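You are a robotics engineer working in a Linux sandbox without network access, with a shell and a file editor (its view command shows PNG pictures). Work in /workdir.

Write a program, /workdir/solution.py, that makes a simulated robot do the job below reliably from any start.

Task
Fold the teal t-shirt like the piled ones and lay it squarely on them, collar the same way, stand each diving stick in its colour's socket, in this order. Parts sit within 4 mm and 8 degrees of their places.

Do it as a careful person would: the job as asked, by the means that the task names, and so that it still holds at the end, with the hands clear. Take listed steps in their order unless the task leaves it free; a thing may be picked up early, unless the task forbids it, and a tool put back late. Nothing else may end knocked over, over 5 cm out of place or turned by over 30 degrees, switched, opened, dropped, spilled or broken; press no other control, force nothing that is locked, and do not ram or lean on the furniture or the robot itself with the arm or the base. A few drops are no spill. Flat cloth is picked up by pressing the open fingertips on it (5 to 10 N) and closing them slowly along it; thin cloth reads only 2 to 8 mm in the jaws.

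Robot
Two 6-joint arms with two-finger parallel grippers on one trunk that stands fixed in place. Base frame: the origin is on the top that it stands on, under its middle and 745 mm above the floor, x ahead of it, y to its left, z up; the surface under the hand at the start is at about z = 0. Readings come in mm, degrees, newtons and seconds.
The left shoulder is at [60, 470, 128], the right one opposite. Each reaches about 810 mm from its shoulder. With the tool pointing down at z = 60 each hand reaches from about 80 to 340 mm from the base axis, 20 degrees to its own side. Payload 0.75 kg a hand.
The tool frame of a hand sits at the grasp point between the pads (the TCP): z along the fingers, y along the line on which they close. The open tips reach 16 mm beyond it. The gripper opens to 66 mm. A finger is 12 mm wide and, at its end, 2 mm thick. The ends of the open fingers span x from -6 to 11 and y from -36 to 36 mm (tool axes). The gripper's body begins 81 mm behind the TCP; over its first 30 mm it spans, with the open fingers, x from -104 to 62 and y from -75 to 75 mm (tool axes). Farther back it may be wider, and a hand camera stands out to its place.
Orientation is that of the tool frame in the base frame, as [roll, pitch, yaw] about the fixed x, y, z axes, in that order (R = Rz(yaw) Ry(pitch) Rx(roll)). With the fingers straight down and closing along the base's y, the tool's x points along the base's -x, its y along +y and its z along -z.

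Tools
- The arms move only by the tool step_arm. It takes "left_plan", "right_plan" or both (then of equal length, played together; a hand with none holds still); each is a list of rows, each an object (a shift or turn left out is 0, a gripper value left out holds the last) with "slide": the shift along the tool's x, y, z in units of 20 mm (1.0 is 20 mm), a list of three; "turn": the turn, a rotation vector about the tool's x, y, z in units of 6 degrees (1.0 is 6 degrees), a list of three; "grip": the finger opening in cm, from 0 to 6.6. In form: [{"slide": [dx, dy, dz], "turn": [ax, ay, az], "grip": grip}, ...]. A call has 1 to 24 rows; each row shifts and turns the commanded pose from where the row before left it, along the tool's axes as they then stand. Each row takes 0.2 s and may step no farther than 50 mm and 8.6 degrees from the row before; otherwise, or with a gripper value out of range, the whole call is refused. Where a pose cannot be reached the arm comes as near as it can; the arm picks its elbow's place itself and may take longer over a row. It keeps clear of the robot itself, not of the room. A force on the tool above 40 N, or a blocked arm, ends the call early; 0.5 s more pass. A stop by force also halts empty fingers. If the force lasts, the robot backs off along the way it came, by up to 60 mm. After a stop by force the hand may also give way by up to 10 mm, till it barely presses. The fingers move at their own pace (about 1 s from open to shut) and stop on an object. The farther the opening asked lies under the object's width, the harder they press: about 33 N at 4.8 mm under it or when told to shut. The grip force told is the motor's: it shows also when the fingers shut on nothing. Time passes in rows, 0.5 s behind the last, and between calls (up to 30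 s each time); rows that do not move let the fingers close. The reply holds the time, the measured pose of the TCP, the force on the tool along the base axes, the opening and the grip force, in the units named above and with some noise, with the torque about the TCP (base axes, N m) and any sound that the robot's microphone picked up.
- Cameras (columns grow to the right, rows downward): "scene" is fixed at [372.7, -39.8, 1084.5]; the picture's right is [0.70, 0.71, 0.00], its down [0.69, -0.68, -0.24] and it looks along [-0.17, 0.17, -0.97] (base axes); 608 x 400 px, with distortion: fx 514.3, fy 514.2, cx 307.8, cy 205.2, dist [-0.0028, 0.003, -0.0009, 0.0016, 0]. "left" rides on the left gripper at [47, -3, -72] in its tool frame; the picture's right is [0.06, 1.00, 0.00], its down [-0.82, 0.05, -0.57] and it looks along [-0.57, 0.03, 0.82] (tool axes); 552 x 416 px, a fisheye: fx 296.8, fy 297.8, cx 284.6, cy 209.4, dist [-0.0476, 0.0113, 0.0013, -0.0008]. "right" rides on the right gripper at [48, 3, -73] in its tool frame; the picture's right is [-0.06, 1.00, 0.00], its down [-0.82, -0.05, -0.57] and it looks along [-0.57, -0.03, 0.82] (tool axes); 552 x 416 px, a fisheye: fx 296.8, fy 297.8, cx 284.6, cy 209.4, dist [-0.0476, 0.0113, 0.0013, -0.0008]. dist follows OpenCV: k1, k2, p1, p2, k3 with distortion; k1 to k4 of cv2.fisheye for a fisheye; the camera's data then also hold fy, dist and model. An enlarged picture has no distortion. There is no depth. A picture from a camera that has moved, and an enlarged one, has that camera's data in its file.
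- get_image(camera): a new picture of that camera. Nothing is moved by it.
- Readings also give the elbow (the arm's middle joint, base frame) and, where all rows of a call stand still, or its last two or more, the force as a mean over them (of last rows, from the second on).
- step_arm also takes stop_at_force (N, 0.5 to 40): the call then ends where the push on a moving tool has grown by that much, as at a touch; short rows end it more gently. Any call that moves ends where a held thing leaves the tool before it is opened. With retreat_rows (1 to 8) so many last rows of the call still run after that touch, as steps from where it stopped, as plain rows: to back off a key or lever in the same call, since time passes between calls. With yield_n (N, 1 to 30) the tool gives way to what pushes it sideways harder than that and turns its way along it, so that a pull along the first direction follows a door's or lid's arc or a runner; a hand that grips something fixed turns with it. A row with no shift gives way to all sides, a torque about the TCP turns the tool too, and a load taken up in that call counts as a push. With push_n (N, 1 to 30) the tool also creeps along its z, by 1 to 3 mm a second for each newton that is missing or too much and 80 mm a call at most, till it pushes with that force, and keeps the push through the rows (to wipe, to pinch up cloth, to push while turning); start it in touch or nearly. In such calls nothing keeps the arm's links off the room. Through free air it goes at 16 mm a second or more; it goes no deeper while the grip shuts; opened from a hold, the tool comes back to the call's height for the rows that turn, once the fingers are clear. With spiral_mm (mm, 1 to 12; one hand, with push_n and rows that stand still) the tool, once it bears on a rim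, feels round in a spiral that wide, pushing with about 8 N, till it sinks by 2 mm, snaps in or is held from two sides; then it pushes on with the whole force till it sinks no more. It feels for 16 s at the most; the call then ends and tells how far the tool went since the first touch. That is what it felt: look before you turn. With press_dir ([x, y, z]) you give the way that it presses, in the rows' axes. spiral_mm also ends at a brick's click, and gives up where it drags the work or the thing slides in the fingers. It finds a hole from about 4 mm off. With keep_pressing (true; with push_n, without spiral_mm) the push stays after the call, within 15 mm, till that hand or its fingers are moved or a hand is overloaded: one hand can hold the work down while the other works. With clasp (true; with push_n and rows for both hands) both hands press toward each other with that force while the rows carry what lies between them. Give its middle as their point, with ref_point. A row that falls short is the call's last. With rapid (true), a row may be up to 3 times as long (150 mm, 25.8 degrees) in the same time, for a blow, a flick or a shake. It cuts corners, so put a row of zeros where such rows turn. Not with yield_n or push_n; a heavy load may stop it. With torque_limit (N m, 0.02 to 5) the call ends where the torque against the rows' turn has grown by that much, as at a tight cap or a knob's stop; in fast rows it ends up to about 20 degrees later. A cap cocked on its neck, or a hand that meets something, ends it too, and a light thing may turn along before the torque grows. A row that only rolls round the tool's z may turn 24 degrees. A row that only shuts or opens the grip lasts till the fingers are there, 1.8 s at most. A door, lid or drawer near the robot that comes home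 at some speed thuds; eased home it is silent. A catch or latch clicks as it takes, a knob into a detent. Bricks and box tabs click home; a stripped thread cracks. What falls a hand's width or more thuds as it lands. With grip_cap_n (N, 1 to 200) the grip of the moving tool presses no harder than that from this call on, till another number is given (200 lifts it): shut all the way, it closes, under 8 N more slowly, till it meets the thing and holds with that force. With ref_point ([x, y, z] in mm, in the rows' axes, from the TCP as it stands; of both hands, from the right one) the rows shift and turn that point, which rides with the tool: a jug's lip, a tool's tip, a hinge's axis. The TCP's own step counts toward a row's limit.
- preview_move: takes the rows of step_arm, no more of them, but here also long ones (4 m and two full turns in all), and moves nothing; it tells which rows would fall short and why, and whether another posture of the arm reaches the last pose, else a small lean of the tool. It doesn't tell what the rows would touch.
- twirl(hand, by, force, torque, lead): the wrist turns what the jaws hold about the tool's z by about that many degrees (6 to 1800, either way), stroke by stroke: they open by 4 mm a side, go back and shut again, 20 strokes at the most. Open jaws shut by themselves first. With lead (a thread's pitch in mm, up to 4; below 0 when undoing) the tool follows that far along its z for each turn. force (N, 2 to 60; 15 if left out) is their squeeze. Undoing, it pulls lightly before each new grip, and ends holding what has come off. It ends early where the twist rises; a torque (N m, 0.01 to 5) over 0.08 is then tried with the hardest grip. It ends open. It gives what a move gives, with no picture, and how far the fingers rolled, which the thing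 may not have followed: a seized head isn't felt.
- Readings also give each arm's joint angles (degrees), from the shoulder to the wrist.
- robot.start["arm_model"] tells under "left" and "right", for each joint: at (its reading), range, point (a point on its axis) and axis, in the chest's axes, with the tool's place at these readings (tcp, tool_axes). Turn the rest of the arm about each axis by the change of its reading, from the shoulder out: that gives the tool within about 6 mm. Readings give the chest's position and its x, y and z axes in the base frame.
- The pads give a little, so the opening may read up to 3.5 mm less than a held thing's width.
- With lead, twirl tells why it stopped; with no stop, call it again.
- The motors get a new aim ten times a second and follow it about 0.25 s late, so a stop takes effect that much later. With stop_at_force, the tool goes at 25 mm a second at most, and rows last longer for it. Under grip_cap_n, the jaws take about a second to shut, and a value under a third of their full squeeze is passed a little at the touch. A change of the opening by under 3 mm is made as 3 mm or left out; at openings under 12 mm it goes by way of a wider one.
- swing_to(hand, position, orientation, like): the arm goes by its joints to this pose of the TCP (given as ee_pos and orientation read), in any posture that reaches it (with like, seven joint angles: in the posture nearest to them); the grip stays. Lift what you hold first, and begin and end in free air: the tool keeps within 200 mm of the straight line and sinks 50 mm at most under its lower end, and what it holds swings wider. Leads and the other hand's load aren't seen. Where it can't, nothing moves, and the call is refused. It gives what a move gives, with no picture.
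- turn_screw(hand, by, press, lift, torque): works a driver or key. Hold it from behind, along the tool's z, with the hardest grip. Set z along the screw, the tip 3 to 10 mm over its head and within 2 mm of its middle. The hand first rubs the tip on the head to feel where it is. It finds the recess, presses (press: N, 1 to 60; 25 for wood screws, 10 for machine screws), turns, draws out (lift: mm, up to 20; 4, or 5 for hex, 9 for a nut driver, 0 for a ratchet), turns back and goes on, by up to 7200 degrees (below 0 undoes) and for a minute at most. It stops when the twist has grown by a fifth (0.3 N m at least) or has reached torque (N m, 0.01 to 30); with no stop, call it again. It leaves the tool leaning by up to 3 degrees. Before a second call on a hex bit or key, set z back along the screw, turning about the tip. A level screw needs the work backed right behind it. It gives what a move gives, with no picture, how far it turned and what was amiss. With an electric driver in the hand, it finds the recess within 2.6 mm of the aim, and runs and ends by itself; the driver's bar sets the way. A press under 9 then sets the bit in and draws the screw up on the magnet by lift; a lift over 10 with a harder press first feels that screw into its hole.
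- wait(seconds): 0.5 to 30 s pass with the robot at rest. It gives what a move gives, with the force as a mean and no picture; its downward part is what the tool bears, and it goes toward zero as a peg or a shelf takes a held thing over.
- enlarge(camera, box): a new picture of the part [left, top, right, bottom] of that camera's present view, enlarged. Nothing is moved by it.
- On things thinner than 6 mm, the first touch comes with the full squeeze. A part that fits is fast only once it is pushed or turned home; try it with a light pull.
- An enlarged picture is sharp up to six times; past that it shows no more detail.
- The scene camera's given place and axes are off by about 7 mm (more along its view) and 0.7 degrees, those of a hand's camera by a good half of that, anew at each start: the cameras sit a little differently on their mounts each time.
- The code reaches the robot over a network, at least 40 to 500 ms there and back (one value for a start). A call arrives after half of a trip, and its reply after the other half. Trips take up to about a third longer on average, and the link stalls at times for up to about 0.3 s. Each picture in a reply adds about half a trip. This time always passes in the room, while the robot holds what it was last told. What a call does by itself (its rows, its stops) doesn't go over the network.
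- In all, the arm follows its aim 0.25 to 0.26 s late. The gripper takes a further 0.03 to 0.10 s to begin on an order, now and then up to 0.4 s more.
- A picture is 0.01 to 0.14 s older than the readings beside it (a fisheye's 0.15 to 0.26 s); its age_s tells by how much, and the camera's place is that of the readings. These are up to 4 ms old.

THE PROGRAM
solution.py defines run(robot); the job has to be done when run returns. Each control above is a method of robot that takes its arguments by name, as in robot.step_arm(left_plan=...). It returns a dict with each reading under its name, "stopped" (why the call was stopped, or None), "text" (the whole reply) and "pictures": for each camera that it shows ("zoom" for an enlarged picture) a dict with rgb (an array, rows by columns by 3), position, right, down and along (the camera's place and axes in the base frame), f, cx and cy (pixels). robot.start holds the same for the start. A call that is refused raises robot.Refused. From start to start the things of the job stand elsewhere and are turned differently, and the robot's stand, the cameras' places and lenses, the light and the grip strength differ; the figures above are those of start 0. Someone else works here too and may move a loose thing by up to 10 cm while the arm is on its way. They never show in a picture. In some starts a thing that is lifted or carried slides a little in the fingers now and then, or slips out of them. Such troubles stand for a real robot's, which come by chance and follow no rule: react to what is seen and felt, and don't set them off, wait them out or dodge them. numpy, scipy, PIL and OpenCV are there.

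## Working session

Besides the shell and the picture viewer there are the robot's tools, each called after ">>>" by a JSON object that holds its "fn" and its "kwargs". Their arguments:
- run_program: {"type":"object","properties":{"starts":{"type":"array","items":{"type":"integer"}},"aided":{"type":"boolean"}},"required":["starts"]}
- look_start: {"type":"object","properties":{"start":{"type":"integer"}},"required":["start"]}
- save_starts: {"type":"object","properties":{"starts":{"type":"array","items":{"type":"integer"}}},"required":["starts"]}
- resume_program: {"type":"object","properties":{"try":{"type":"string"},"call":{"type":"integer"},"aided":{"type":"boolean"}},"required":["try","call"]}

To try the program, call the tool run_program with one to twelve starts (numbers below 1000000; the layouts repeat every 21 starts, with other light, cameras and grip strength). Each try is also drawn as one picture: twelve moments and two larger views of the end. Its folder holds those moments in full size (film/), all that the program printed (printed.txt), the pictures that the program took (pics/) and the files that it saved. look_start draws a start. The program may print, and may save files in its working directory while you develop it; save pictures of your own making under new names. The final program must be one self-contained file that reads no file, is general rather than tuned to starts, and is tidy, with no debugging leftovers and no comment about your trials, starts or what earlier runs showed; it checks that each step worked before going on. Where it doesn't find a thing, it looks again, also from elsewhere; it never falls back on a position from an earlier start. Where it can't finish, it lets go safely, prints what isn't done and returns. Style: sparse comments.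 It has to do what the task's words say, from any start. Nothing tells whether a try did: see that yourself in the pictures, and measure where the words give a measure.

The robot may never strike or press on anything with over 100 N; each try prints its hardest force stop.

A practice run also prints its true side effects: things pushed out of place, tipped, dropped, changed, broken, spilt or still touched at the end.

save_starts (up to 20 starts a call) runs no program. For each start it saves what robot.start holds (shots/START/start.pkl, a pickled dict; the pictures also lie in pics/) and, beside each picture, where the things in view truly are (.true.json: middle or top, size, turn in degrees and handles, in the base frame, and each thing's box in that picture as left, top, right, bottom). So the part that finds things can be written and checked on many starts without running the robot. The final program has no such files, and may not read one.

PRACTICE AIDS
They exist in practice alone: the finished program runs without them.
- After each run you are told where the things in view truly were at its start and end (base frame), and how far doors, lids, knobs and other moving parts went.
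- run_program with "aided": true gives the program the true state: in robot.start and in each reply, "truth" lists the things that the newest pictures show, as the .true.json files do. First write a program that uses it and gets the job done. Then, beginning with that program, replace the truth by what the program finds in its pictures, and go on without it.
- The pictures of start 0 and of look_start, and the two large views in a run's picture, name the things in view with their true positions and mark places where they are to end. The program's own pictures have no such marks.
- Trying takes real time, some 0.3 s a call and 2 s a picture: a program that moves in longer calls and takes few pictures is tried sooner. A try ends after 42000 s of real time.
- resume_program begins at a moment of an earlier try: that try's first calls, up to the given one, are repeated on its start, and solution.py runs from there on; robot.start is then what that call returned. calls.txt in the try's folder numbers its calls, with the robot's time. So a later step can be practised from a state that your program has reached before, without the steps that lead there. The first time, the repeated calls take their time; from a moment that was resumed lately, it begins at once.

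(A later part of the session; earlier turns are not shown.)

View /workdir/dev/m0.png

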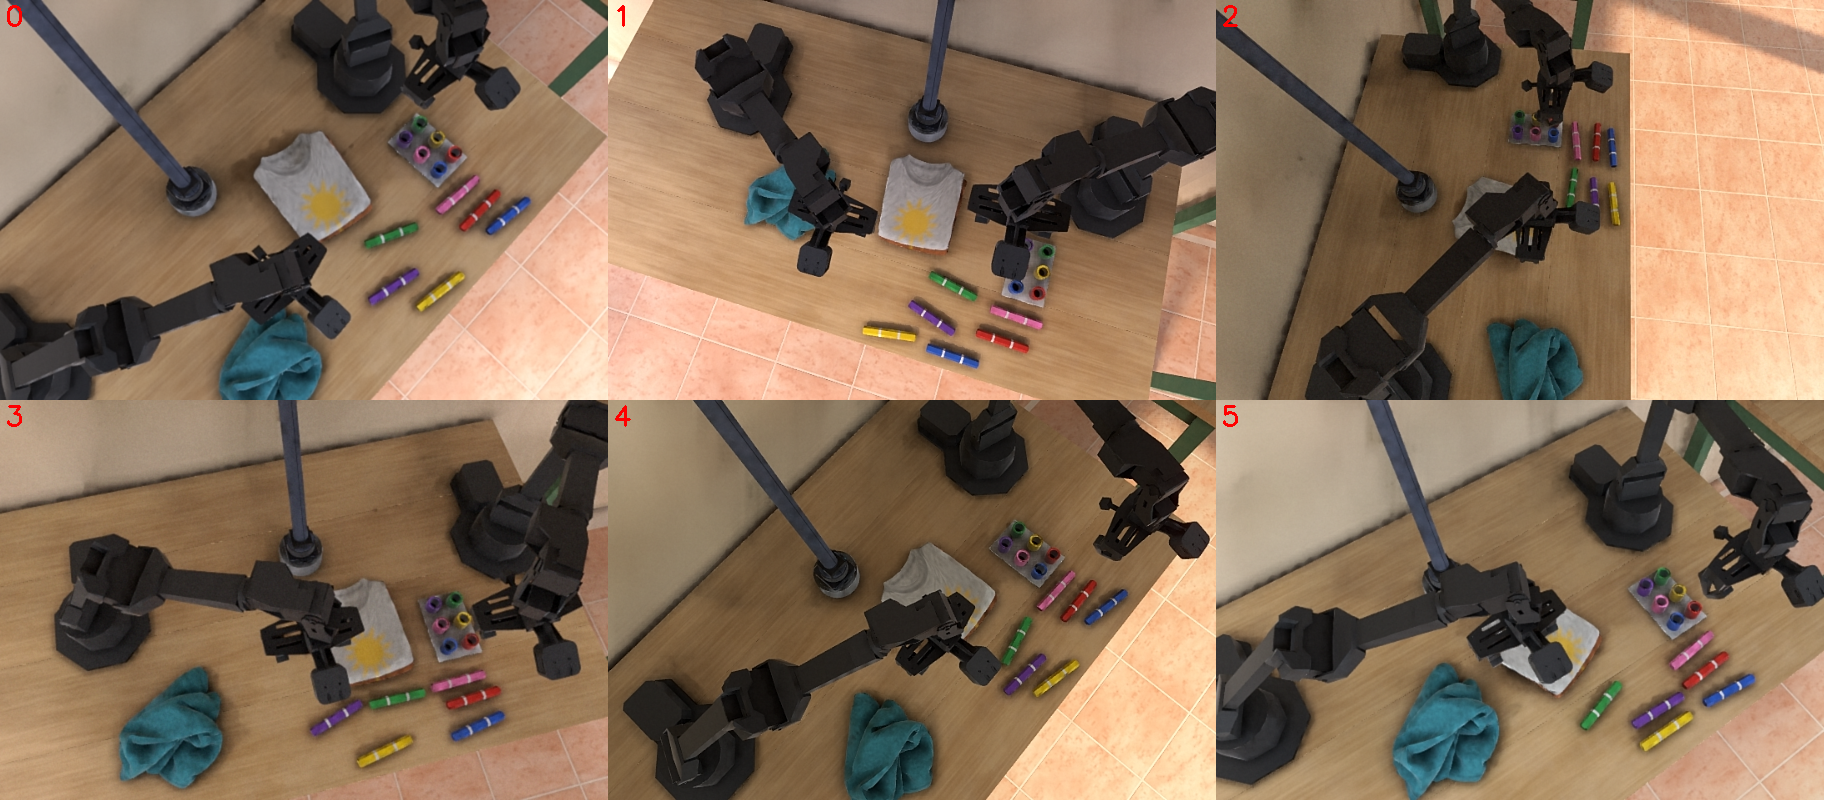

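View /workdir/dev/m1.png

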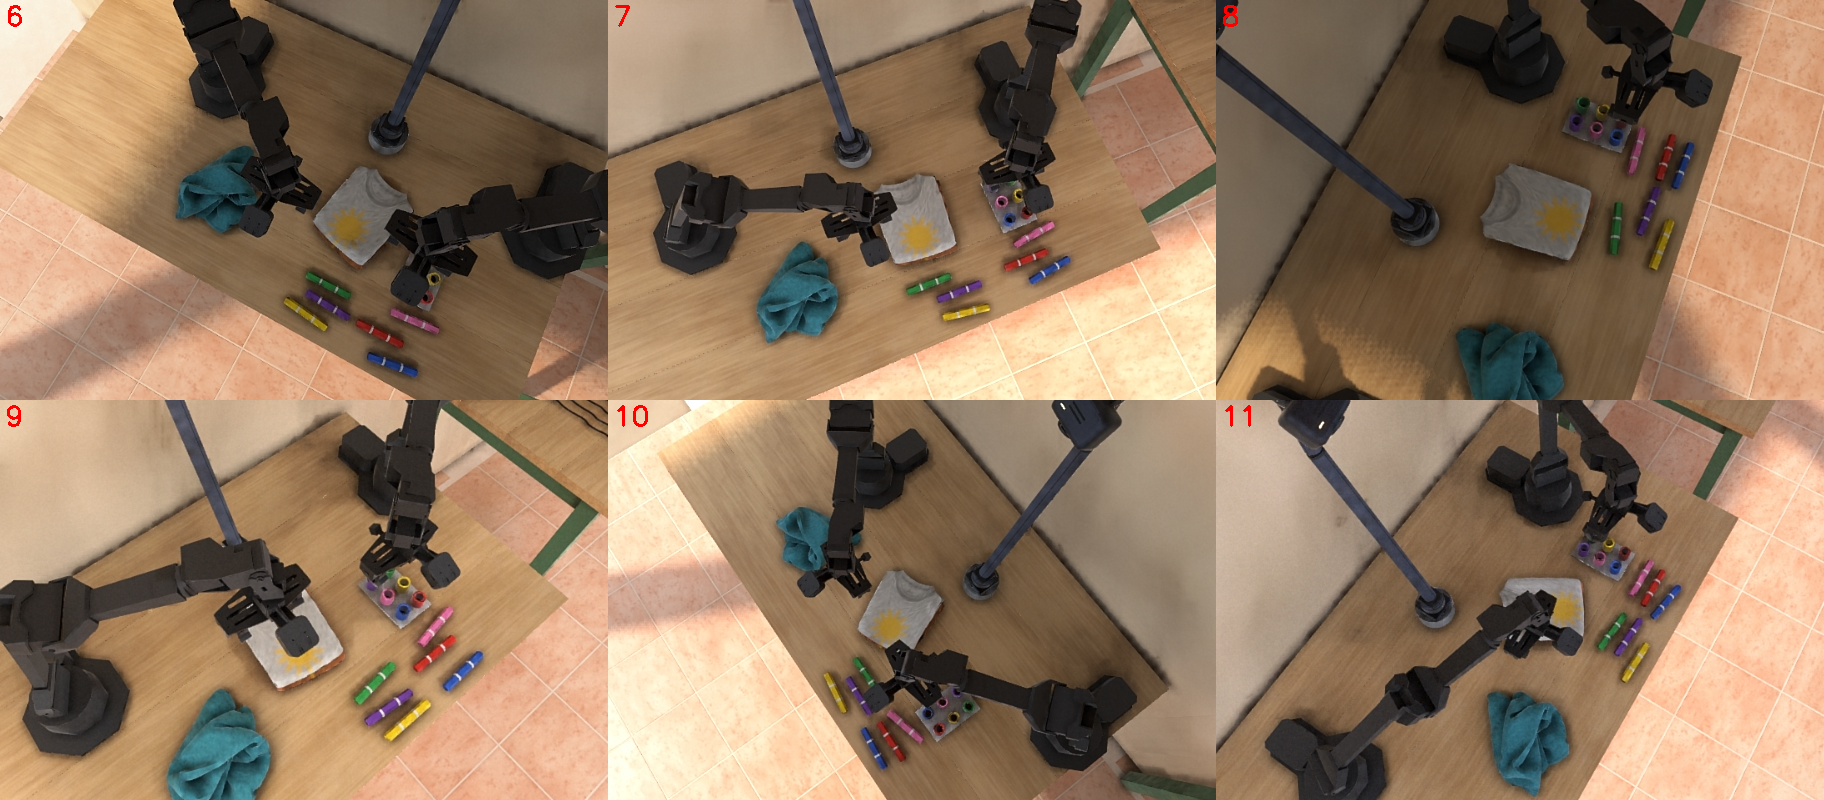

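View /workdir/dev/m2.png

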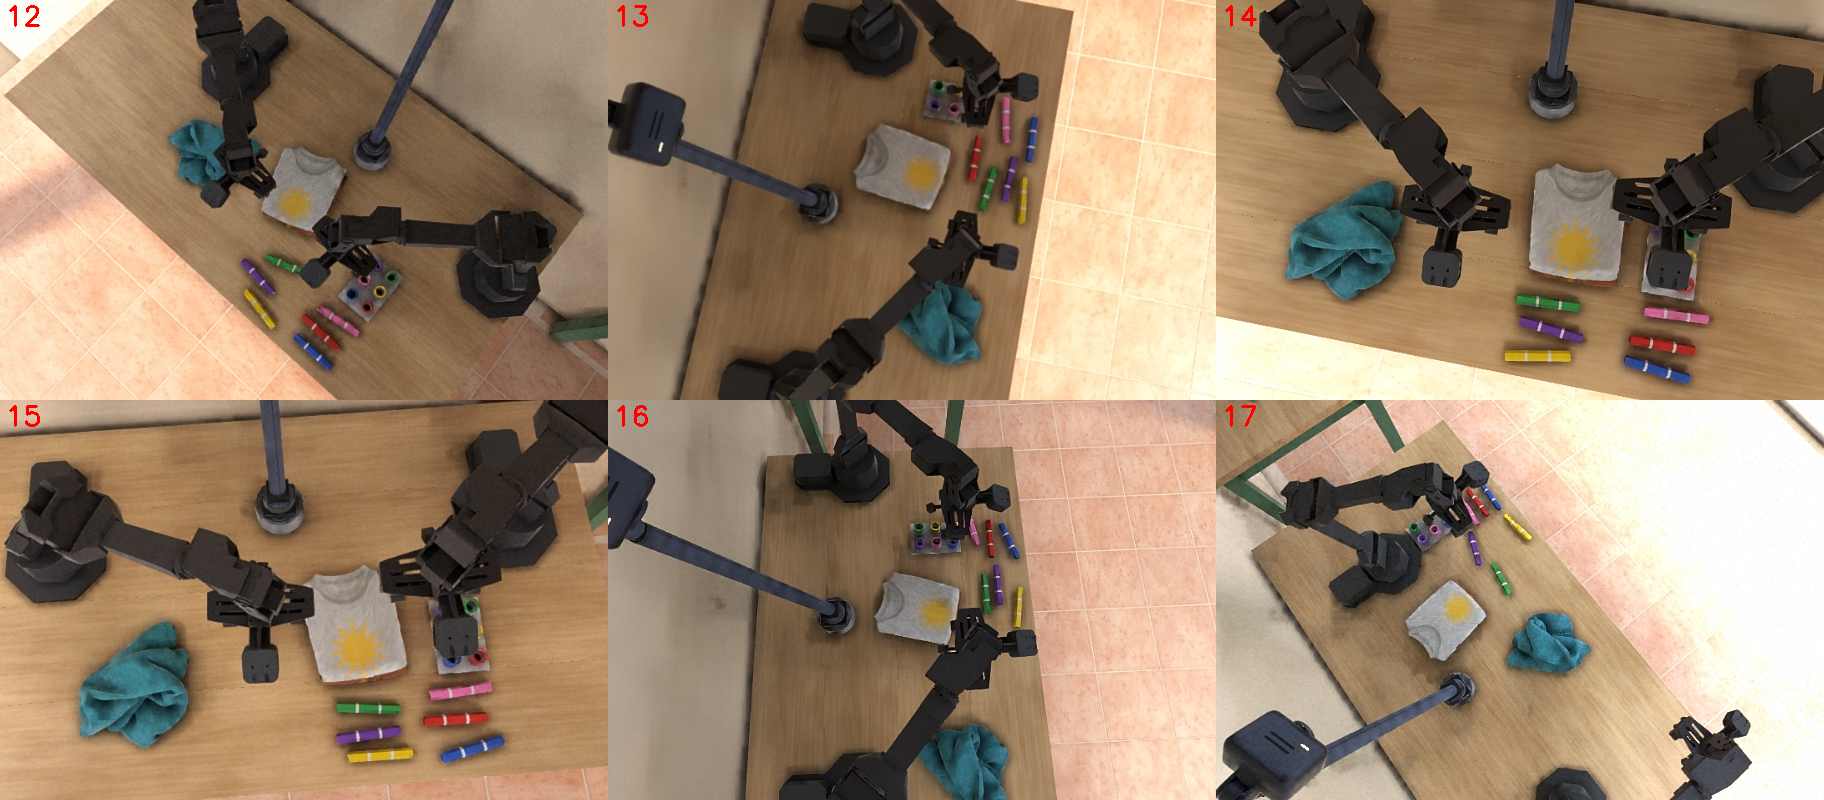

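View /workdir/dev/m3.png

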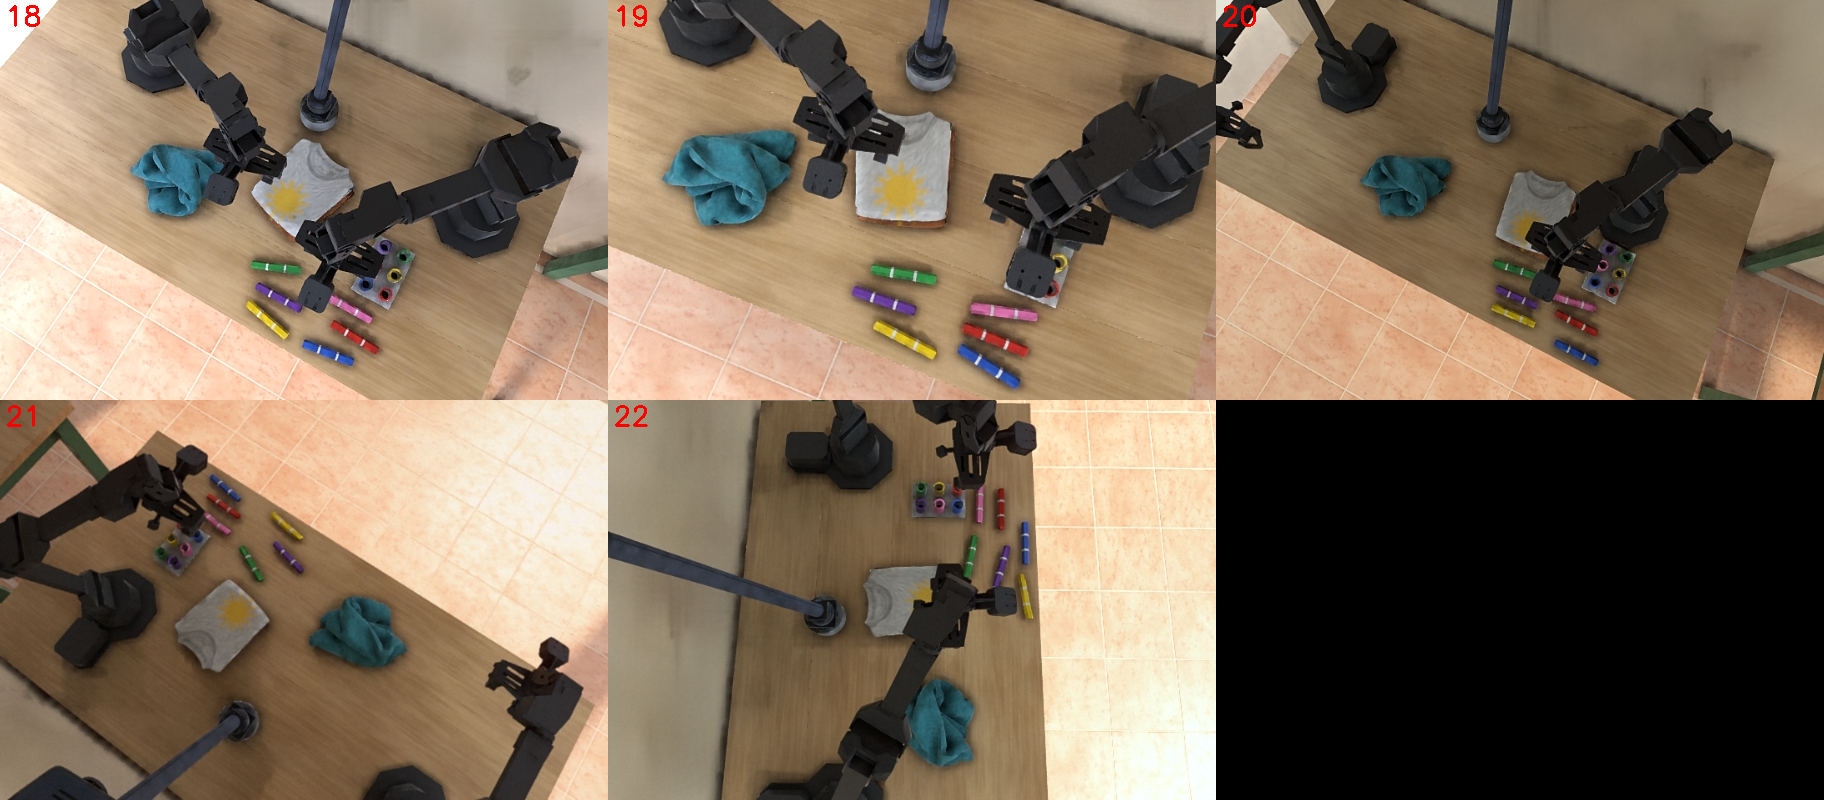

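```bash
cd /workdir; cat > solution.py <<'E'
import numpy as np, time, os, sys, pickle
from scipy.spatial.transform import Rotation as Rot
def show(r,tag):
    print(tag, r['t'], r['left_ee_pos'], r['left_orientation'], r['right_ee_pos'], r['right_orientation'], r['right_contact_force'], r['stopped'], list(r['pictures'].keys()) if 'pictures' in r else None, round(time.time()-T0,1))
def run(robot):
    global T0
    T0=time.time()
    print(os.getcwd(), os.listdir('.'), os.path.exists('/workdir/dev'), [a for a in dir(robot) if not a.startswith('_')])
    r=robot.start; show(r,'start'); print(r.keys())
    z=[{"slide":[0,0,0]}]
    for i in range(3):
        r=robot.step_arm(right_plan=z*2); show(r,'zero')
    print(r['text'])
    r=robot.step_arm(right_plan=[{"slide":[0,-2,0]}]*12,left_plan=[{"slide":[0,0.5,-0.3]}]*12); show(r,'move')
    for i in range(2):
        r=robot.step_arm(right_plan=z*2); show(r,'zero')
    r=robot.step_arm(right_plan=[{"slide":[0,-0.1,0]}]); show(r,'2mm')
    r=robot.step_arm(right_plan=[{"slide":[0,-0.1,0]}]); show(r,'2mm')
    r=robot.step_arm(right_plan=[{"slide":[0,0.1,0]}]); show(r,'-2mm')
    r=robot.step_arm(right_plan=[{"slide":[0,0.1,0]}]); show(r,'-2mm')
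    r=robot.get_image(camera='scene'); print(r.keys(), r['text']); print(time.time()-T0)
    for th in robot.start['truth']:
        if th['name'] in ('teal t-shirt','folded white t-shirt','diving stick stand','red diving stick'):
            b=th['box']
            r=robot.enlarge(camera='scene',box=[max(0,b[0]-10),max(0,b[1]-10),min(608,b[2]+10),min(400,b[3]+10)]); print(r['text'], {k:(v if k!='rgb' else v.shape) for k,v in r['pictures']['zoom'].items()}, time.time()-T0)
    r=robot.preview_move(right_plan=[{"slide":[0,40,0]}]); print(r)
    r=robot.wait(seconds=5); show(r,'wait')
E
```

```text
(no output)
```

>>> {"fn": "run_program", "kwargs": {"starts": [15], "aided": true}}

```text
start 15: the program crashed; ended at 12 s after 11 calls; force stops 0; side effects: none; picture: runs/004_start15/film.png
truly, at the start (base frame, mm): teal t-shirt middle [348.0, -292.0, 26.0], its own corners (two of the hem, then the upper outer ends) [[329.0, -293.0, 1.0], [381.0, -334.0, 1.0], [414.0, -360.0, 5.0], [260.0, -248.0, 1.0]], the middle of its top edge [389.0, -400.0, 1.0], 24% lying open; red diving stick middle [457.0, 303.0, 8.0], turned -29.0 degrees; yellow diving stick middle [512.0, 154.0, 8.0], turned 131.0 degrees; green diving stick middle [424.0, 141.0, 8.0], turned -19.0 degrees; blue diving stick middle [514.0, 327.0, 8.0], turned 19.0 degrees; pink diving stick middle [406.0, 320.0, 8.0], turned 33.0 degrees; purple diving stick middle [473.0, 137.0, 8.0], turned 170.0 degrees; folded white t-shirt middle [258.0, 126.0, 31.0], turned 96.0 degrees; folded orange t-shirt middle [256.0, 131.0, 10.0], turned 94.0 degrees; diving stick stand middle [295.0, 335.0, 18.0], turned -180.0 degrees
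truly, at the end (base frame, mm): teal t-shirt middle [348.0, -292.0, 26.0], its own corners (two of the hem, then the upper outer ends) [[329.0, -293.0, 1.0], [381.0, -334.0, 1.0], [414.0, -360.0, 5.0], [260.0, -248.0, 1.0]], the middle of its top edge [389.0, -400.0, 1.0], 24% lying open; red diving stick middle [457.0, 303.0, 8.0], turned -29.0 degrees; yellow diving stick middle [512.0, 154.0, 8.0], turned 131.0 degrees; green diving stick middle [424.0, 141.0, 8.0], turned -19.0 degrees; blue diving stick middle [514.0, 327.0, 8.0], turned 19.0 degrees; pink diving stick middle [406.0, 320.0, 8.0], turned 33.0 degrees; purple diving stick middle [473.0, 137.0, 8.0], turned 170.0 degrees; diving stick stand middle [295.0, 335.0, 18.0], turned -180.0 degrees; folded white t-shirt middle [258.0, 126.0, 31.0], turned 96.0 degrees; folded orange t-shirt middle [256.0, 131.0, 10.0], turned 94.0 degrees
.9, 314.2] [179.1, -0.6, 179.9] [288.3, -21.0, 229.6] [-179.2, -0.4, -179.7] [-4.4, -10.1, -3.8] None [] 2.2
zero 2.0 [291.3, 200.9, 314.3] [179.2, -0.6, 179.9] [288.4, -21.0, 229.6] [-179.2, -0.4, -179.7] [-4.6, -7.9, -4.2] None [] 4.4
zero 3.1 [291.3, 200.8, 314.3] [179.2, -0.6, 179.9] [288.4, -20.9, 229.6] [-179.2, -0.4, -179.7] [-5.3, -8.5, -3.5] None [] 6.7
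t: 3.1
left_ee_pos: [291.3, 200.8, 314.3]
left_orientation: [179.2, -0.6, 179.9]
left_contact_force: [-2.4, 1.9, -1.4]
left_mean force: [-2.39, 2.85, -2.43]
left_wrist_torque: [0.0, 0.03, 0.04]
left_width: 66.1
left_grasp_force: 0.1
left_joint angles: [49.4, 2.4, 0.0, 70.4, -0.1, 108.2, 49.2]
left_elbow: [106.9, 414.9, 425.0]
right_ee_pos: [288.4, -20.9, 229.6]
right_orientation: [-179.2, -0.4, -179.7]
right_contact_force: [-5.3, -8.5, -3.5]
right_mean force: [-4.45, -8.46, -4.23]
right_wrist_torque: [0.14, 0.0, 0.03]
right_width: 66.1
right_grasp_force: 0.2
right_joint angles: [63.0, 34.9, 0.0, 37.8, 0.0, 108.2, 62.7]
right_elbow: [160.1, -272.8, 340.2]
right joints allow a turn about the tool's z of: [110.0, -230.0]
chest position: [0.1, -0.0, 128.1]
chest axes: [[1.0, 0.0, 0.0], [0.0, 1.0, 0.0], [0.0, 0.0, 1.0]]
move 6.1 [293.0, 318.9, 382.6] [179.1, -1.2, 179.9] [290.9, -500.5, 232.2] [179.8, -0.5, -179.8] [5.5, 0.2, 2.5] None [] 13.2
zero 7.2 [293.0, 319.4, 383.1] [179.2, -1.2, 179.9] [290.8, -500.7, 232.2] [179.8, -0.5, -179.8] [3.5, -0.4, 2.3] None [] 16.4
zero 8.2 [293.0, 319.5, 383.2] [179.2, -1.1, 179.9] [290.7, -500.7, 232.1] [179.8, -0.5, -179.8] [3.5, 0.1, 1.5] None [] 18.9
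2mm 9.0 [293.0, 319.6, 383.4] [179.2, -1.1, 179.9] [290.5, -502.8, 232.1] [179.8, -0.5, -179.7] [3.0, 0.0, 1.4] None [] 21.0
2mm 9.8 [293.0, 319.6, 383.6] [179.2, -1.1, 179.9] [289.9, -504.4, 232.2] [179.8, -0.5, -179.8] [2.3, 0.6, 0.9] None [] 22.8
-2mm 10.7 [292.8, 319.8, 384.0] [179.2, -1.0, 179.9] [289.9, -504.3, 232.2] [179.8, -0.5, -179.7] [1.1, 0.0, 0.6] None [] 24.4
-2mm 11.5 [292.8, 319.8, 384.2] [179.3, -1.0, 179.9] [289.9, -502.1, 231.5] [179.8, -0.6, -179.7] [4.4, -1.3, 4.3] None [] 25.8
dict_keys(['stopped', 'text', 'taken', 'truth', 'pictures']) taken
27.437324285507202
Traceback (most recent call last):
  File "solution.py", line 24, in run
    b=th['box']
      ~~^^^^^^^
KeyError: 'box'
```

```bash
cd /workdir; head -c 1500 runs/004_start15/printed.txt; ls -R runs/004_start15; cat runs/004_start15/calls.txt | head -20
```

```text
/workdir/runs/004_start15 ['.link', 'solution.py', 'printed.txt', 'pics'] True ['Refused', 'start']
start 0.0 [291.6, 200.5, 314.1] [179.3, -0.5, 179.9] [288.5, -20.4, 227.6] [-179.2, -0.4, -179.7] [-0.3, -0.5, -1.3] None ['scene', 'right', 'left'] 0.0
dict_keys(['stopped', 'text', 't', 'left_ee_pos', 'left_orientation', 'left_contact_force', 'left_wrist_torque', 'left_width', 'left_grasp_force', 'left_joint angles', 'left_elbow', 'right_ee_pos', 'right_orientation', 'right_contact_force', 'right_wrist_torque', 'right_width', 'right_grasp_force', 'right_joint angles', 'right_elbow', 'chest position', 'chest axes', 'truth', 'pictures', 'arm_model'])
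zero 1.0 [291.2, 200.9, 314.2] [179.1, -0.6, 179.9] [288.3, -21.0, 229.6] [-179.2, -0.4, -179.7] [-4.4, -10.1, -3.8] None [] 2.2
zero 2.0 [291.3, 200.9, 314.3] [179.2, -0.6, 179.9] [288.4, -21.0, 229.6] [-179.2, -0.4, -179.7] [-4.6, -7.9, -4.2] None [] 4.4
zero 3.1 [291.3, 200.8, 314.3] [179.2, -0.6, 179.9] [288.4, -20.9, 229.6] [-179.2, -0.4, -179.7] [-5.3, -8.5, -3.5] None [] 6.7
t: 3.1
left_ee_pos: [291.3, 200.8, 314.3]
left_orientation: [179.2, -0.6, 179.9]
left_contact_force: [-2.4, 1.9, -1.4]
left_mean force: [-2.39, 2.85, -2.43]
left_wrist_torque: [0.0, 0.03, 0.04]
left_width: 66.1
left_grasp_force: 0.1
left_joint angles: [49.4, 2.4, 0.0, 70.4, -0.1, 108.2, 49.2]
left_elbow: [106.9, 414.9, 425.0]
right_ee_pos: [288.4, -20.9, 229.6]
right_orientation: [-179.2, -0.4, -179.7]
right_contact_force: [-5.3, -8.5, -3.5]
right_mean fruns/004_start15:
calls.txt
film
film.png
pics
printed.txt
solution.py

runs/004_start15/film:
00_0s.png
01_0s.png
02_6s.png
03_6s.png
04_6s.png
05_12s.png
06_12s.png
07_12s.png
08_12s.png
09_12s.png
10_12s.png
11_12s.png

runs/004_start15/pics:
000_left.json
000_left.png
000_right.json
000_right.png
000_scene.json
000_scene.png
013_scene.json
013_scene.png
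1 1.0 s step_arm
2 2.0 s step_arm
3 3.1 s step_arm
4 6.1 s step_arm
5 7.2 s step_arm
6 8.2 s step_arm
7 9.0 s step_arm
8 9.8 s step_arm
9 10.7 s step_arm
10 11.5 s step_arm
11 11.6 s get_image
```

View /workdir/runs/004_start15/film.png

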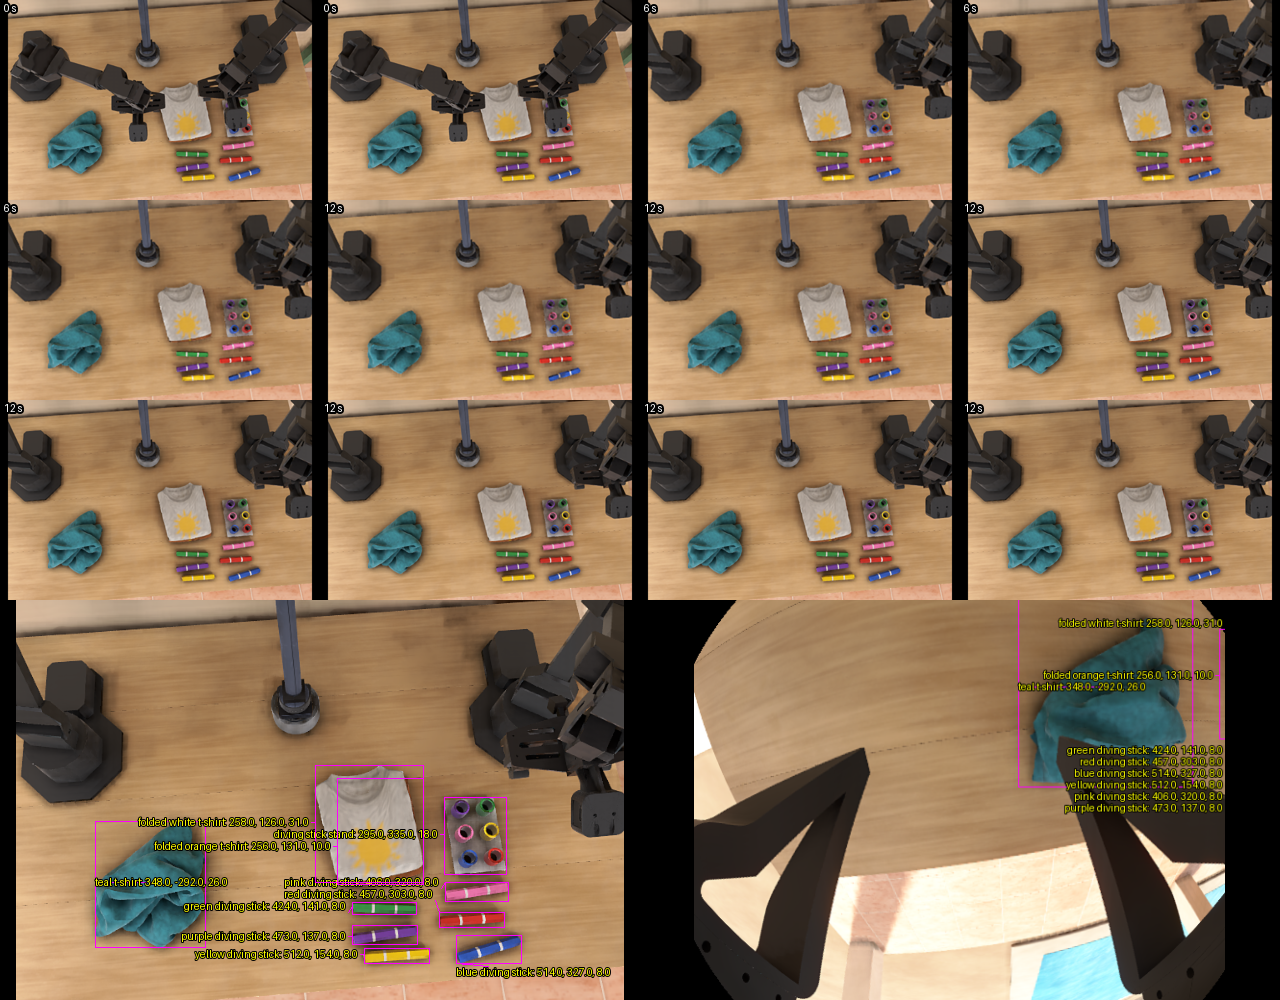

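```bash
cd /workdir; cat > dev/lib.py <<'E'
import numpy as np, cv2, time, pickle
from scipy.spatial.transform import Rotation as Rot, Slerp
A=lambda *v: np.array(v if len(v)>1 else v[0],float)
def unit(v): v=np.asarray(v,float); return v/(np.linalg.norm(v)+1e-12)
def down(yaw=0.,tilt=0.,toward=0.):
    """fingers down; yaw 0 closes along y; tilt leans the fingertips toward the azimuth 'toward'"""
    R=Rot.from_euler('z',yaw,degrees=True)*Rot.from_matrix(np.diag([-1.,1,-1]))
    t=np.radians(toward)
    return (Rot.from_rotvec(np.radians(tilt)*A(np.sin(t),-np.cos(t),0))*R).as_matrix()
def frame(z,y):
    z=unit(z); y=unit(np.asarray(y,float)-z*np.dot(y,z)); return np.column_stack([np.cross(y,z),y,z])
def rays(pic,uv):
    uv=np.asarray(uv,float).reshape(-1,1,2)
    K=A([[pic['f'],0,pic['cx']],[0,pic.get('fy',pic['f']),pic['cy']],[0,0,1]])
    d=np.asarray(pic.get('dist',np.zeros(5)),float)
    n=(cv2.fisheye.undistortPoints(uv,K,d) if pic.get('model')=='fisheye' else cv2.undistortPoints(uv,K,d)).reshape(-1,2)
    return n[:,:1]*A(pic['right'])+n[:,1:]*A(pic['down'])+A(pic['along'])
def onplane(pic,uv,z=0.):
    r=rays(pic,uv); o=A(pic['position']); return o+r*((z-o[2])/r[:,2])[:,None]
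def project(pic,P):
    q=(np.asarray(P,float).reshape(-1,3)-A(pic['position']))@np.column_stack([pic['right'],pic['down'],pic['along']])
    d=np.asarray(pic.get('dist',np.zeros(5)),float)
    if pic.get('model')=='fisheye':
        r=np.hypot(q[:,0],q[:,1])+1e-9; t=np.arctan2(r,q[:,2]); t2=t*t
        n=q[:,:2]*(t*(1+t2*(d[0]+t2*(d[1]+t2*(d[2]+t2*d[3]))))/r)[:,None]
    else:
        x,y=q[:,0]/q[:,2],q[:,1]/q[:,2]; r2=x*x+y*y; k=1+r2*(d[0]+r2*(d[1]+r2*d[4]))
        n=np.column_stack([x*k+2*d[2]*x*y+d[3]*(r2+2*x*x),y*k+d[2]*(r2+2*y*y)+2*d[3]*x*y])
    return n*[pic['f'],pic.get('fy',pic['f'])]+[pic['cx'],pic['cy']]
def topview(pic,x0=-100,x1=650,y0=-800,y1=600,res=1.5,z=0):
    X,Y=np.meshgrid(np.arange(x0,x1,res),np.arange(y0,y1,res),indexing='ij')
    uv=project(pic,np.column_stack([X.ravel(),Y.ravel(),np.full(X.size,z)])).astype(np.float32)
    return cv2.remap(pic['rgb'],uv[:,0].reshape(X.shape),uv[:,1].reshape(X.shape),cv2.INTER_LINEAR)
class Bot:
    def __init__(s,robot):
        s.r=robot; s.last=robot.start; s.n=0; s.T0=time.time(); s.grip={}
    def pos(s,h): return A(s.last[h+'_ee_pos'])
    def rot(s,h): return Rot.from_euler('xyz',s.last[h+'_orientation'],degrees=True).as_matrix()
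    def show(s,tag,hands=('left','right')):
        r=s.last
        print(f"[{s.n}] {tag} t={r['t']}",*[f"{h[0]}:{r[h+'_ee_pos']} {r[h+'_orientation']} F{r[h+'_contact_force']} w{r[h+'_width']} g{r[h+'_grasp_force']}" for h in hands],r['stopped'] or '',flush=True)
    def call(s,name,**k):
        r=getattr(s.r,name)(**k); s.n+=1
        if 't' in r: s.last=r
        return r
    def pic(s,cam='scene'):
        r=s.call('get_image',camera=cam); s.truth=r.get('truth'); return r['pictures'][cam]
    def zoom(s,cam,box):
        r=s.call('enlarge',camera=cam,box=[int(b) for b in box]); s.truth=r.get('truth'); return r['pictures']['zoom']
    def teal(s):
        for t in s.truth or []:
            if t['name'].startswith('teal'): return t
    def rows(s,h,poses):
        p,R=s.pos(h),s.rot(h); out=[]
        for q,Q,g in poses:
            row={'slide':(R.T@(q-p)/20).tolist(),'turn':(Rot.from_matrix(R.T@Q).as_rotvec(degrees=True)/6).tolist()}
            if g is not None: row['grip']=g/10
            out.append(row); p,R=q,Q
        return out
    def play(s,tracks,**k):
        """tracks: hand -> list of (p,R,grip)"""
        n=len(next(iter(tracks.values()))); rows={h:s.rows(h,t) for h,t in tracks.items()}
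        for i in range(0,n,24):
            r=s.call('step_arm',**{h+'_plan':v[i:i+24] for h,v in rows.items()},**k)
            if r['stopped']: break
        return r
    def go(s,left=None,right=None,step=45,turn=8,**k):
        """each hand: list of waypoints (p,R,grip), equal counts"""
        W={h:(w if isinstance(w,list) else [w]) for h,w in (('left',left),('right',right)) if w is not None}
        cur={h:(s.pos(h),s.rot(h)) for h in W}; tr={h:[] for h in W}
        for i in range(len(next(iter(W.values())))):
            seg={}; n=1
            for h in W:
                w=tuple(W[h][i])+(None,None); p=cur[h][0] if w[0] is None else A(w[0]); R=cur[h][1] if w[1] is None else w[1]
                rv=Rot.from_matrix(cur[h][1].T@R).as_rotvec(); seg[h]=(p,R,w[2],rv)
                n=max(n,int(np.ceil(np.linalg.norm(p-cur[h][0])/step)),int(np.ceil(np.degrees(np.linalg.norm(rv))/turn)))
            for h,(p,R,g,rv) in seg.items():
                for j in range(1,n+1):
                    tr[h].append((cur[h][0]+(p-cur[h][0])*j/n,cur[h][1]@Rot.from_rotvec(rv*j/n).as_matrix(),g))
                cur[h]=(p,R)
        return s.play(tr,**k)
    def jaw(s,h,mm,n=1,**k):
        return s.call('step_arm',**{h+'_plan':[{'grip':mm/10}]*n},**k)
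def save(name,rgb): cv2.imwrite(name,np.ascontiguousarray(rgb[:,:,::-1]))
E
cat > solution.py <<'E'
import sys; sys.path.insert(0,'/workdir/dev')
from lib import *
def run(robot):
    b=Bot(robot)
    T={t['name']:t for t in robot.start['truth']}
    b.go(left=(A(250,560,330),down()),right=(A(290,-560,300),down())); b.show('park')
    sc=b.pic()
    for n,r in (('teal t-shirt',170),('folded white t-shirt',150),('diving stick stand',90),('red diving stick',110)):
        c=A(T[n]['centre']); uv=project(sc,c)[0]; k=r*sc['f']/1050
        z=b.zoom('scene',[max(0,uv[0]-k*1.3),max(0,uv[1]-k),min(608,uv[0]+k*1.3),min(400,uv[1]+k)])
        print({k:(v if k!='rgb' else v.shape) for k,v in z.items()})
    t=T['teal t-shirt']; c=A(t['centre'])
    b.go(right=(A(c[0]-30,c[1],250),down())); b.pic('right')
    b.go(right=[(A(c[0],c[1],120),down()),(A(c[0],c[1],50),down())]); b.show('down',['right'])
    b.jaw('right',0); b.show('shut',['right'])
    b.go(right=(A(c[0],c[1],450),down()),step=35); b.show('up',['right'])
    b.pic(); print(b.teal())
    b.go(right=(A(c[0],c[1],650),down(0,70,45)),step=35); b.show('up',['right'])
    b.pic(); print(b.teal())
    b.go(left=(A(320,300,330),frame([0,-1,0.55],[1,0,0])@np.diag([1,1,1]))); b.show('look')
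    b.pic('left'); print(b.teal()); print(time.time()-b.T0)
E
```

```text
(no output)
```

>>> {"fn": "run_program", "kwargs": {"starts": [15], "aided": true}}

```text
start 15: the program ran to its end; ended at 20 s after 16 calls; force stops 0; side effects: swim tee is still touched; picture: runs/005_start15/film.png
truly, at the start (base frame, mm): teal t-shirt middle [348.0, -292.0, 26.0], its own corners (two of the hem, then the upper outer ends) [[329.0, -293.0, 1.0], [381.0, -334.0, 1.0], [414.0, -360.0, 5.0], [260.0, -248.0, 1.0]], the middle of its top edge [389.0, -400.0, 1.0], 24% lying open; red diving stick middle [457.0, 303.0, 8.0], turned -29.0 degrees; yellow diving stick middle [512.0, 154.0, 8.0], turned 131.0 degrees; green diving stick middle [424.0, 141.0, 8.0], turned -19.0 degrees; blue diving stick middle [514.0, 327.0, 8.0], turned 19.0 degrees; pink diving stick middle [406.0, 320.0, 8.0], turned 33.0 degrees; purple diving stick middle [473.0, 137.0, 8.0], turned 170.0 degrees; folded white t-shirt middle [258.0, 126.0, 31.0], turned 96.0 degrees; folded orange t-shirt middle [256.0, 131.0, 10.0], turned 94.0 degrees; diving stick stand middle [295.0, 335.0, 18.0], turned -180.0 degrees
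truly, at the end (base frame, mm): teal t-shirt middle [363.0, -276.0, 459.0], its own corners (two of the hem, then the upper outer ends) [[339.0, -250.0, 298.0], [374.0, -280.0, 298.0], [443.0, -271.0, 476.0], [301.0, -291.0, 393.0]], the middle of its top edge [445.0, -309.0, 440.0], 14% lying open; red diving stick middle [457.0, 303.0, 8.0], turned -29.0 degrees; yellow diving stick middle [512.0, 154.0, 8.0], turned 131.0 degrees; green diving stick middle [424.0, 141.0, 8.0], turned -19.0 degrees; blue diving stick middle [514.0, 327.0, 8.0], turned 19.0 degrees; pink diving stick middle [406.0, 320.0, 8.0], turned 33.0 degrees; purple diving stick middle [473.0, 137.0, 8.0], turned 170.0 degrees; diving stick stand middle [295.0, 335.0, 18.0], turned -180.0 degrees; folded white t-shirt middle [258.0, 126.0, 31.0], turned 96.0 degrees; folded orange t-shirt middle [256.0, 131.0, 10.0], turned 94.0 degrees
-0.0703, -0.2811]), 'along': array([-0.2803,  0.0206, -0.9597]), 'f': 1223.9, 'cx': 695.5, 'cy': 20.6, 'age_s': 0.031, 'rgb': (397, 608, 3)}
{'position': array([ 515.5,   21.9, 1048. ]), 'right': array([0.0733, 0.9973, 0.    ]), 'down': array([ 0.9571, -0.0703, -0.2811]), 'along': array([-0.2803,  0.0206, -0.9597]), 'f': 1386.5, 'cx': 192.3, 'cy': 156.5, 'age_s': 0.022, 'rgb': (397, 608, 3)}
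{'position': array([ 515.5,   21.9, 1048. ]), 'right': array([0.0733, 0.9973, 0.    ]), 'down': array([ 0.9571, -0.0703, -0.2811]), 'along': array([-0.2803,  0.0206, -0.9597]), 'f': 2310.7, 'cx': -342.3, 'cy': 77.4, 'age_s': 0.022, 'rgb': (397, 608, 3)}
{'position': array([ 515.5,   21.9, 1048. ]), 'right': array([0.0733, 0.9973, 0.    ]), 'down': array([ 0.9571, -0.0703, -0.2811]), 'along': array([-0.2803,  0.0206, -0.9597]), 'f': 1900.3, 'cx': -208.3, 'cy': -202.7, 'age_s': 0.04, 'rgb': (397, 608, 3)}
[9] down t=8.3 r:[351.8, -289.8, 56.5] [179.9, 0.6, -179.9] F[0.5, 1.0, 4.1] w66.1 g0.0 
[10] shut t=10.6 r:[351.5, -290.1, 53.6] [179.9, 0.6, -179.8] F[3.2, 2.0, 3.1] w7.8 g28.0 
[11] up t=13.4 r:[348.8, -291.8, 392.6] [-180.0, 0.2, 179.8] F[-9.6, -5.9, -14.1] w7.8 g28.1 
{'name': 'teal t-shirt', 'centre': [335.0, -293.0, 302.0], 'corners': [[234.0, -287.0, 277.0], [277.0, -345.0, 331.0], [419.0, -317.0, 310.0], [381.0, -221.0, 180.0]], 'top_z': 402.0, 'own_corners': [[299.0, -269.0, 145.0], [321.0, -313.0, 141.0], [399.0, -291.0, 285.0], [254.0, -307.0, 266.0]], 'lies_open': 0.13, 'neck': [388.0, -340.0, 264.0]}
[13] up t=15.5 r:[348.6, -292.6, 552.0] [146.1, 28.9, 170.5] F[-1.4, -0.4, -2.6] w7.8 g27.3 
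{'name': 'teal t-shirt', 'centre': [361.0, -279.0, 460.0], 'corners': [[277.0, -239.0, 424.0], [311.0, -333.0, 450.0], [466.0, -288.0, 462.0], [432.0, -198.0, 351.0]], 'top_z': 564.0, 'own_corners': [[337.0, -257.0, 299.0], [372.0, -285.0, 299.0], [440.0, -273.0, 477.0], [298.0, -293.0, 394.0]], 'lies_open': 0.14, 'neck': [441.0, -309.0, 441.0]}
[15] look t=19.9 l:[318.5, 298.7, 327.5] [-1.4, 61.9, -91.2] F[-8.8, 0.1, -0.8] w66.1 g0.1 r:[351.3, -290.5, 550.6] [145.9, 28.9, 170.6] F[5.5, 2.5, 7.4] w7.5 g27.3 
{'name': 'teal t-shirt', 'centre': [363.0, -276.0, 459.0], 'corners': [[279.0, -236.0, 424.0], [314.0, -331.0, 449.0], [468.0, -286.0, 460.0], [435.0, -196.0, 351.0]], 'top_z': 564.0, 'own_corners': [[339.0, -250.0, 298.0], [374.0, -279.0, 298.0], [443.0, -272.0, 476.0], [301.0, -291.0, 393.0]], 'lies_open': 0.14, 'neck': [445.0, -309.0, 440.0]}
264.64715123176575
```

```bash
cd /workdir; ls runs/005_start15/pics; cat > dev/tile.py <<'E'
import cv2,sys,numpy as np
out=sys.argv[1]; cols=int(sys.argv[2]); fs=sys.argv[3:]
import os
W=int(os.environ.get('W',608))
ims=[]
for f in fs:
    im=cv2.imread(f); im=cv2.resize(im,(W,int(im.shape[0]*W/im.shape[1])),interpolation=cv2.INTER_AREA if im.shape[1]>W else cv2.INTER_CUBIC)
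    cv2.putText(im,os.path.basename(f)[:-4],(3,14),0,0.5,(0,0,255),1); ims.append(im)
H=max(i.shape[0] for i in ims); ims=[np.pad(i,((0,H-i.shape[0]),(0,0),(0,0))) for i in ims]
while len(ims)%cols: ims.append(np.zeros_like(ims[0]))
cv2.imwrite(out,np.vstack([np.hstack(ims[i:i+cols]) for i in range(0,len(ims),cols)]))
E
python3 dev/tile.py dev/t.png 3 $(ls runs/005_start15/pics/*.png | tail -n +5)
```

```text
000_left.json
000_left.png
000_right.json
000_right.png
000_scene.json
000_scene.png
002_scene.json
002_scene.png
003_zoom.json
003_zoom.png
004_zoom.json
004_zoom.png
005_zoom.json
005_zoom.png
006_zoom.json
006_zoom.png
008_right.json
008_right.png
013_scene.json
013_scene.png
015_scene.json
015_scene.png
017_left.json
017_left.png
```

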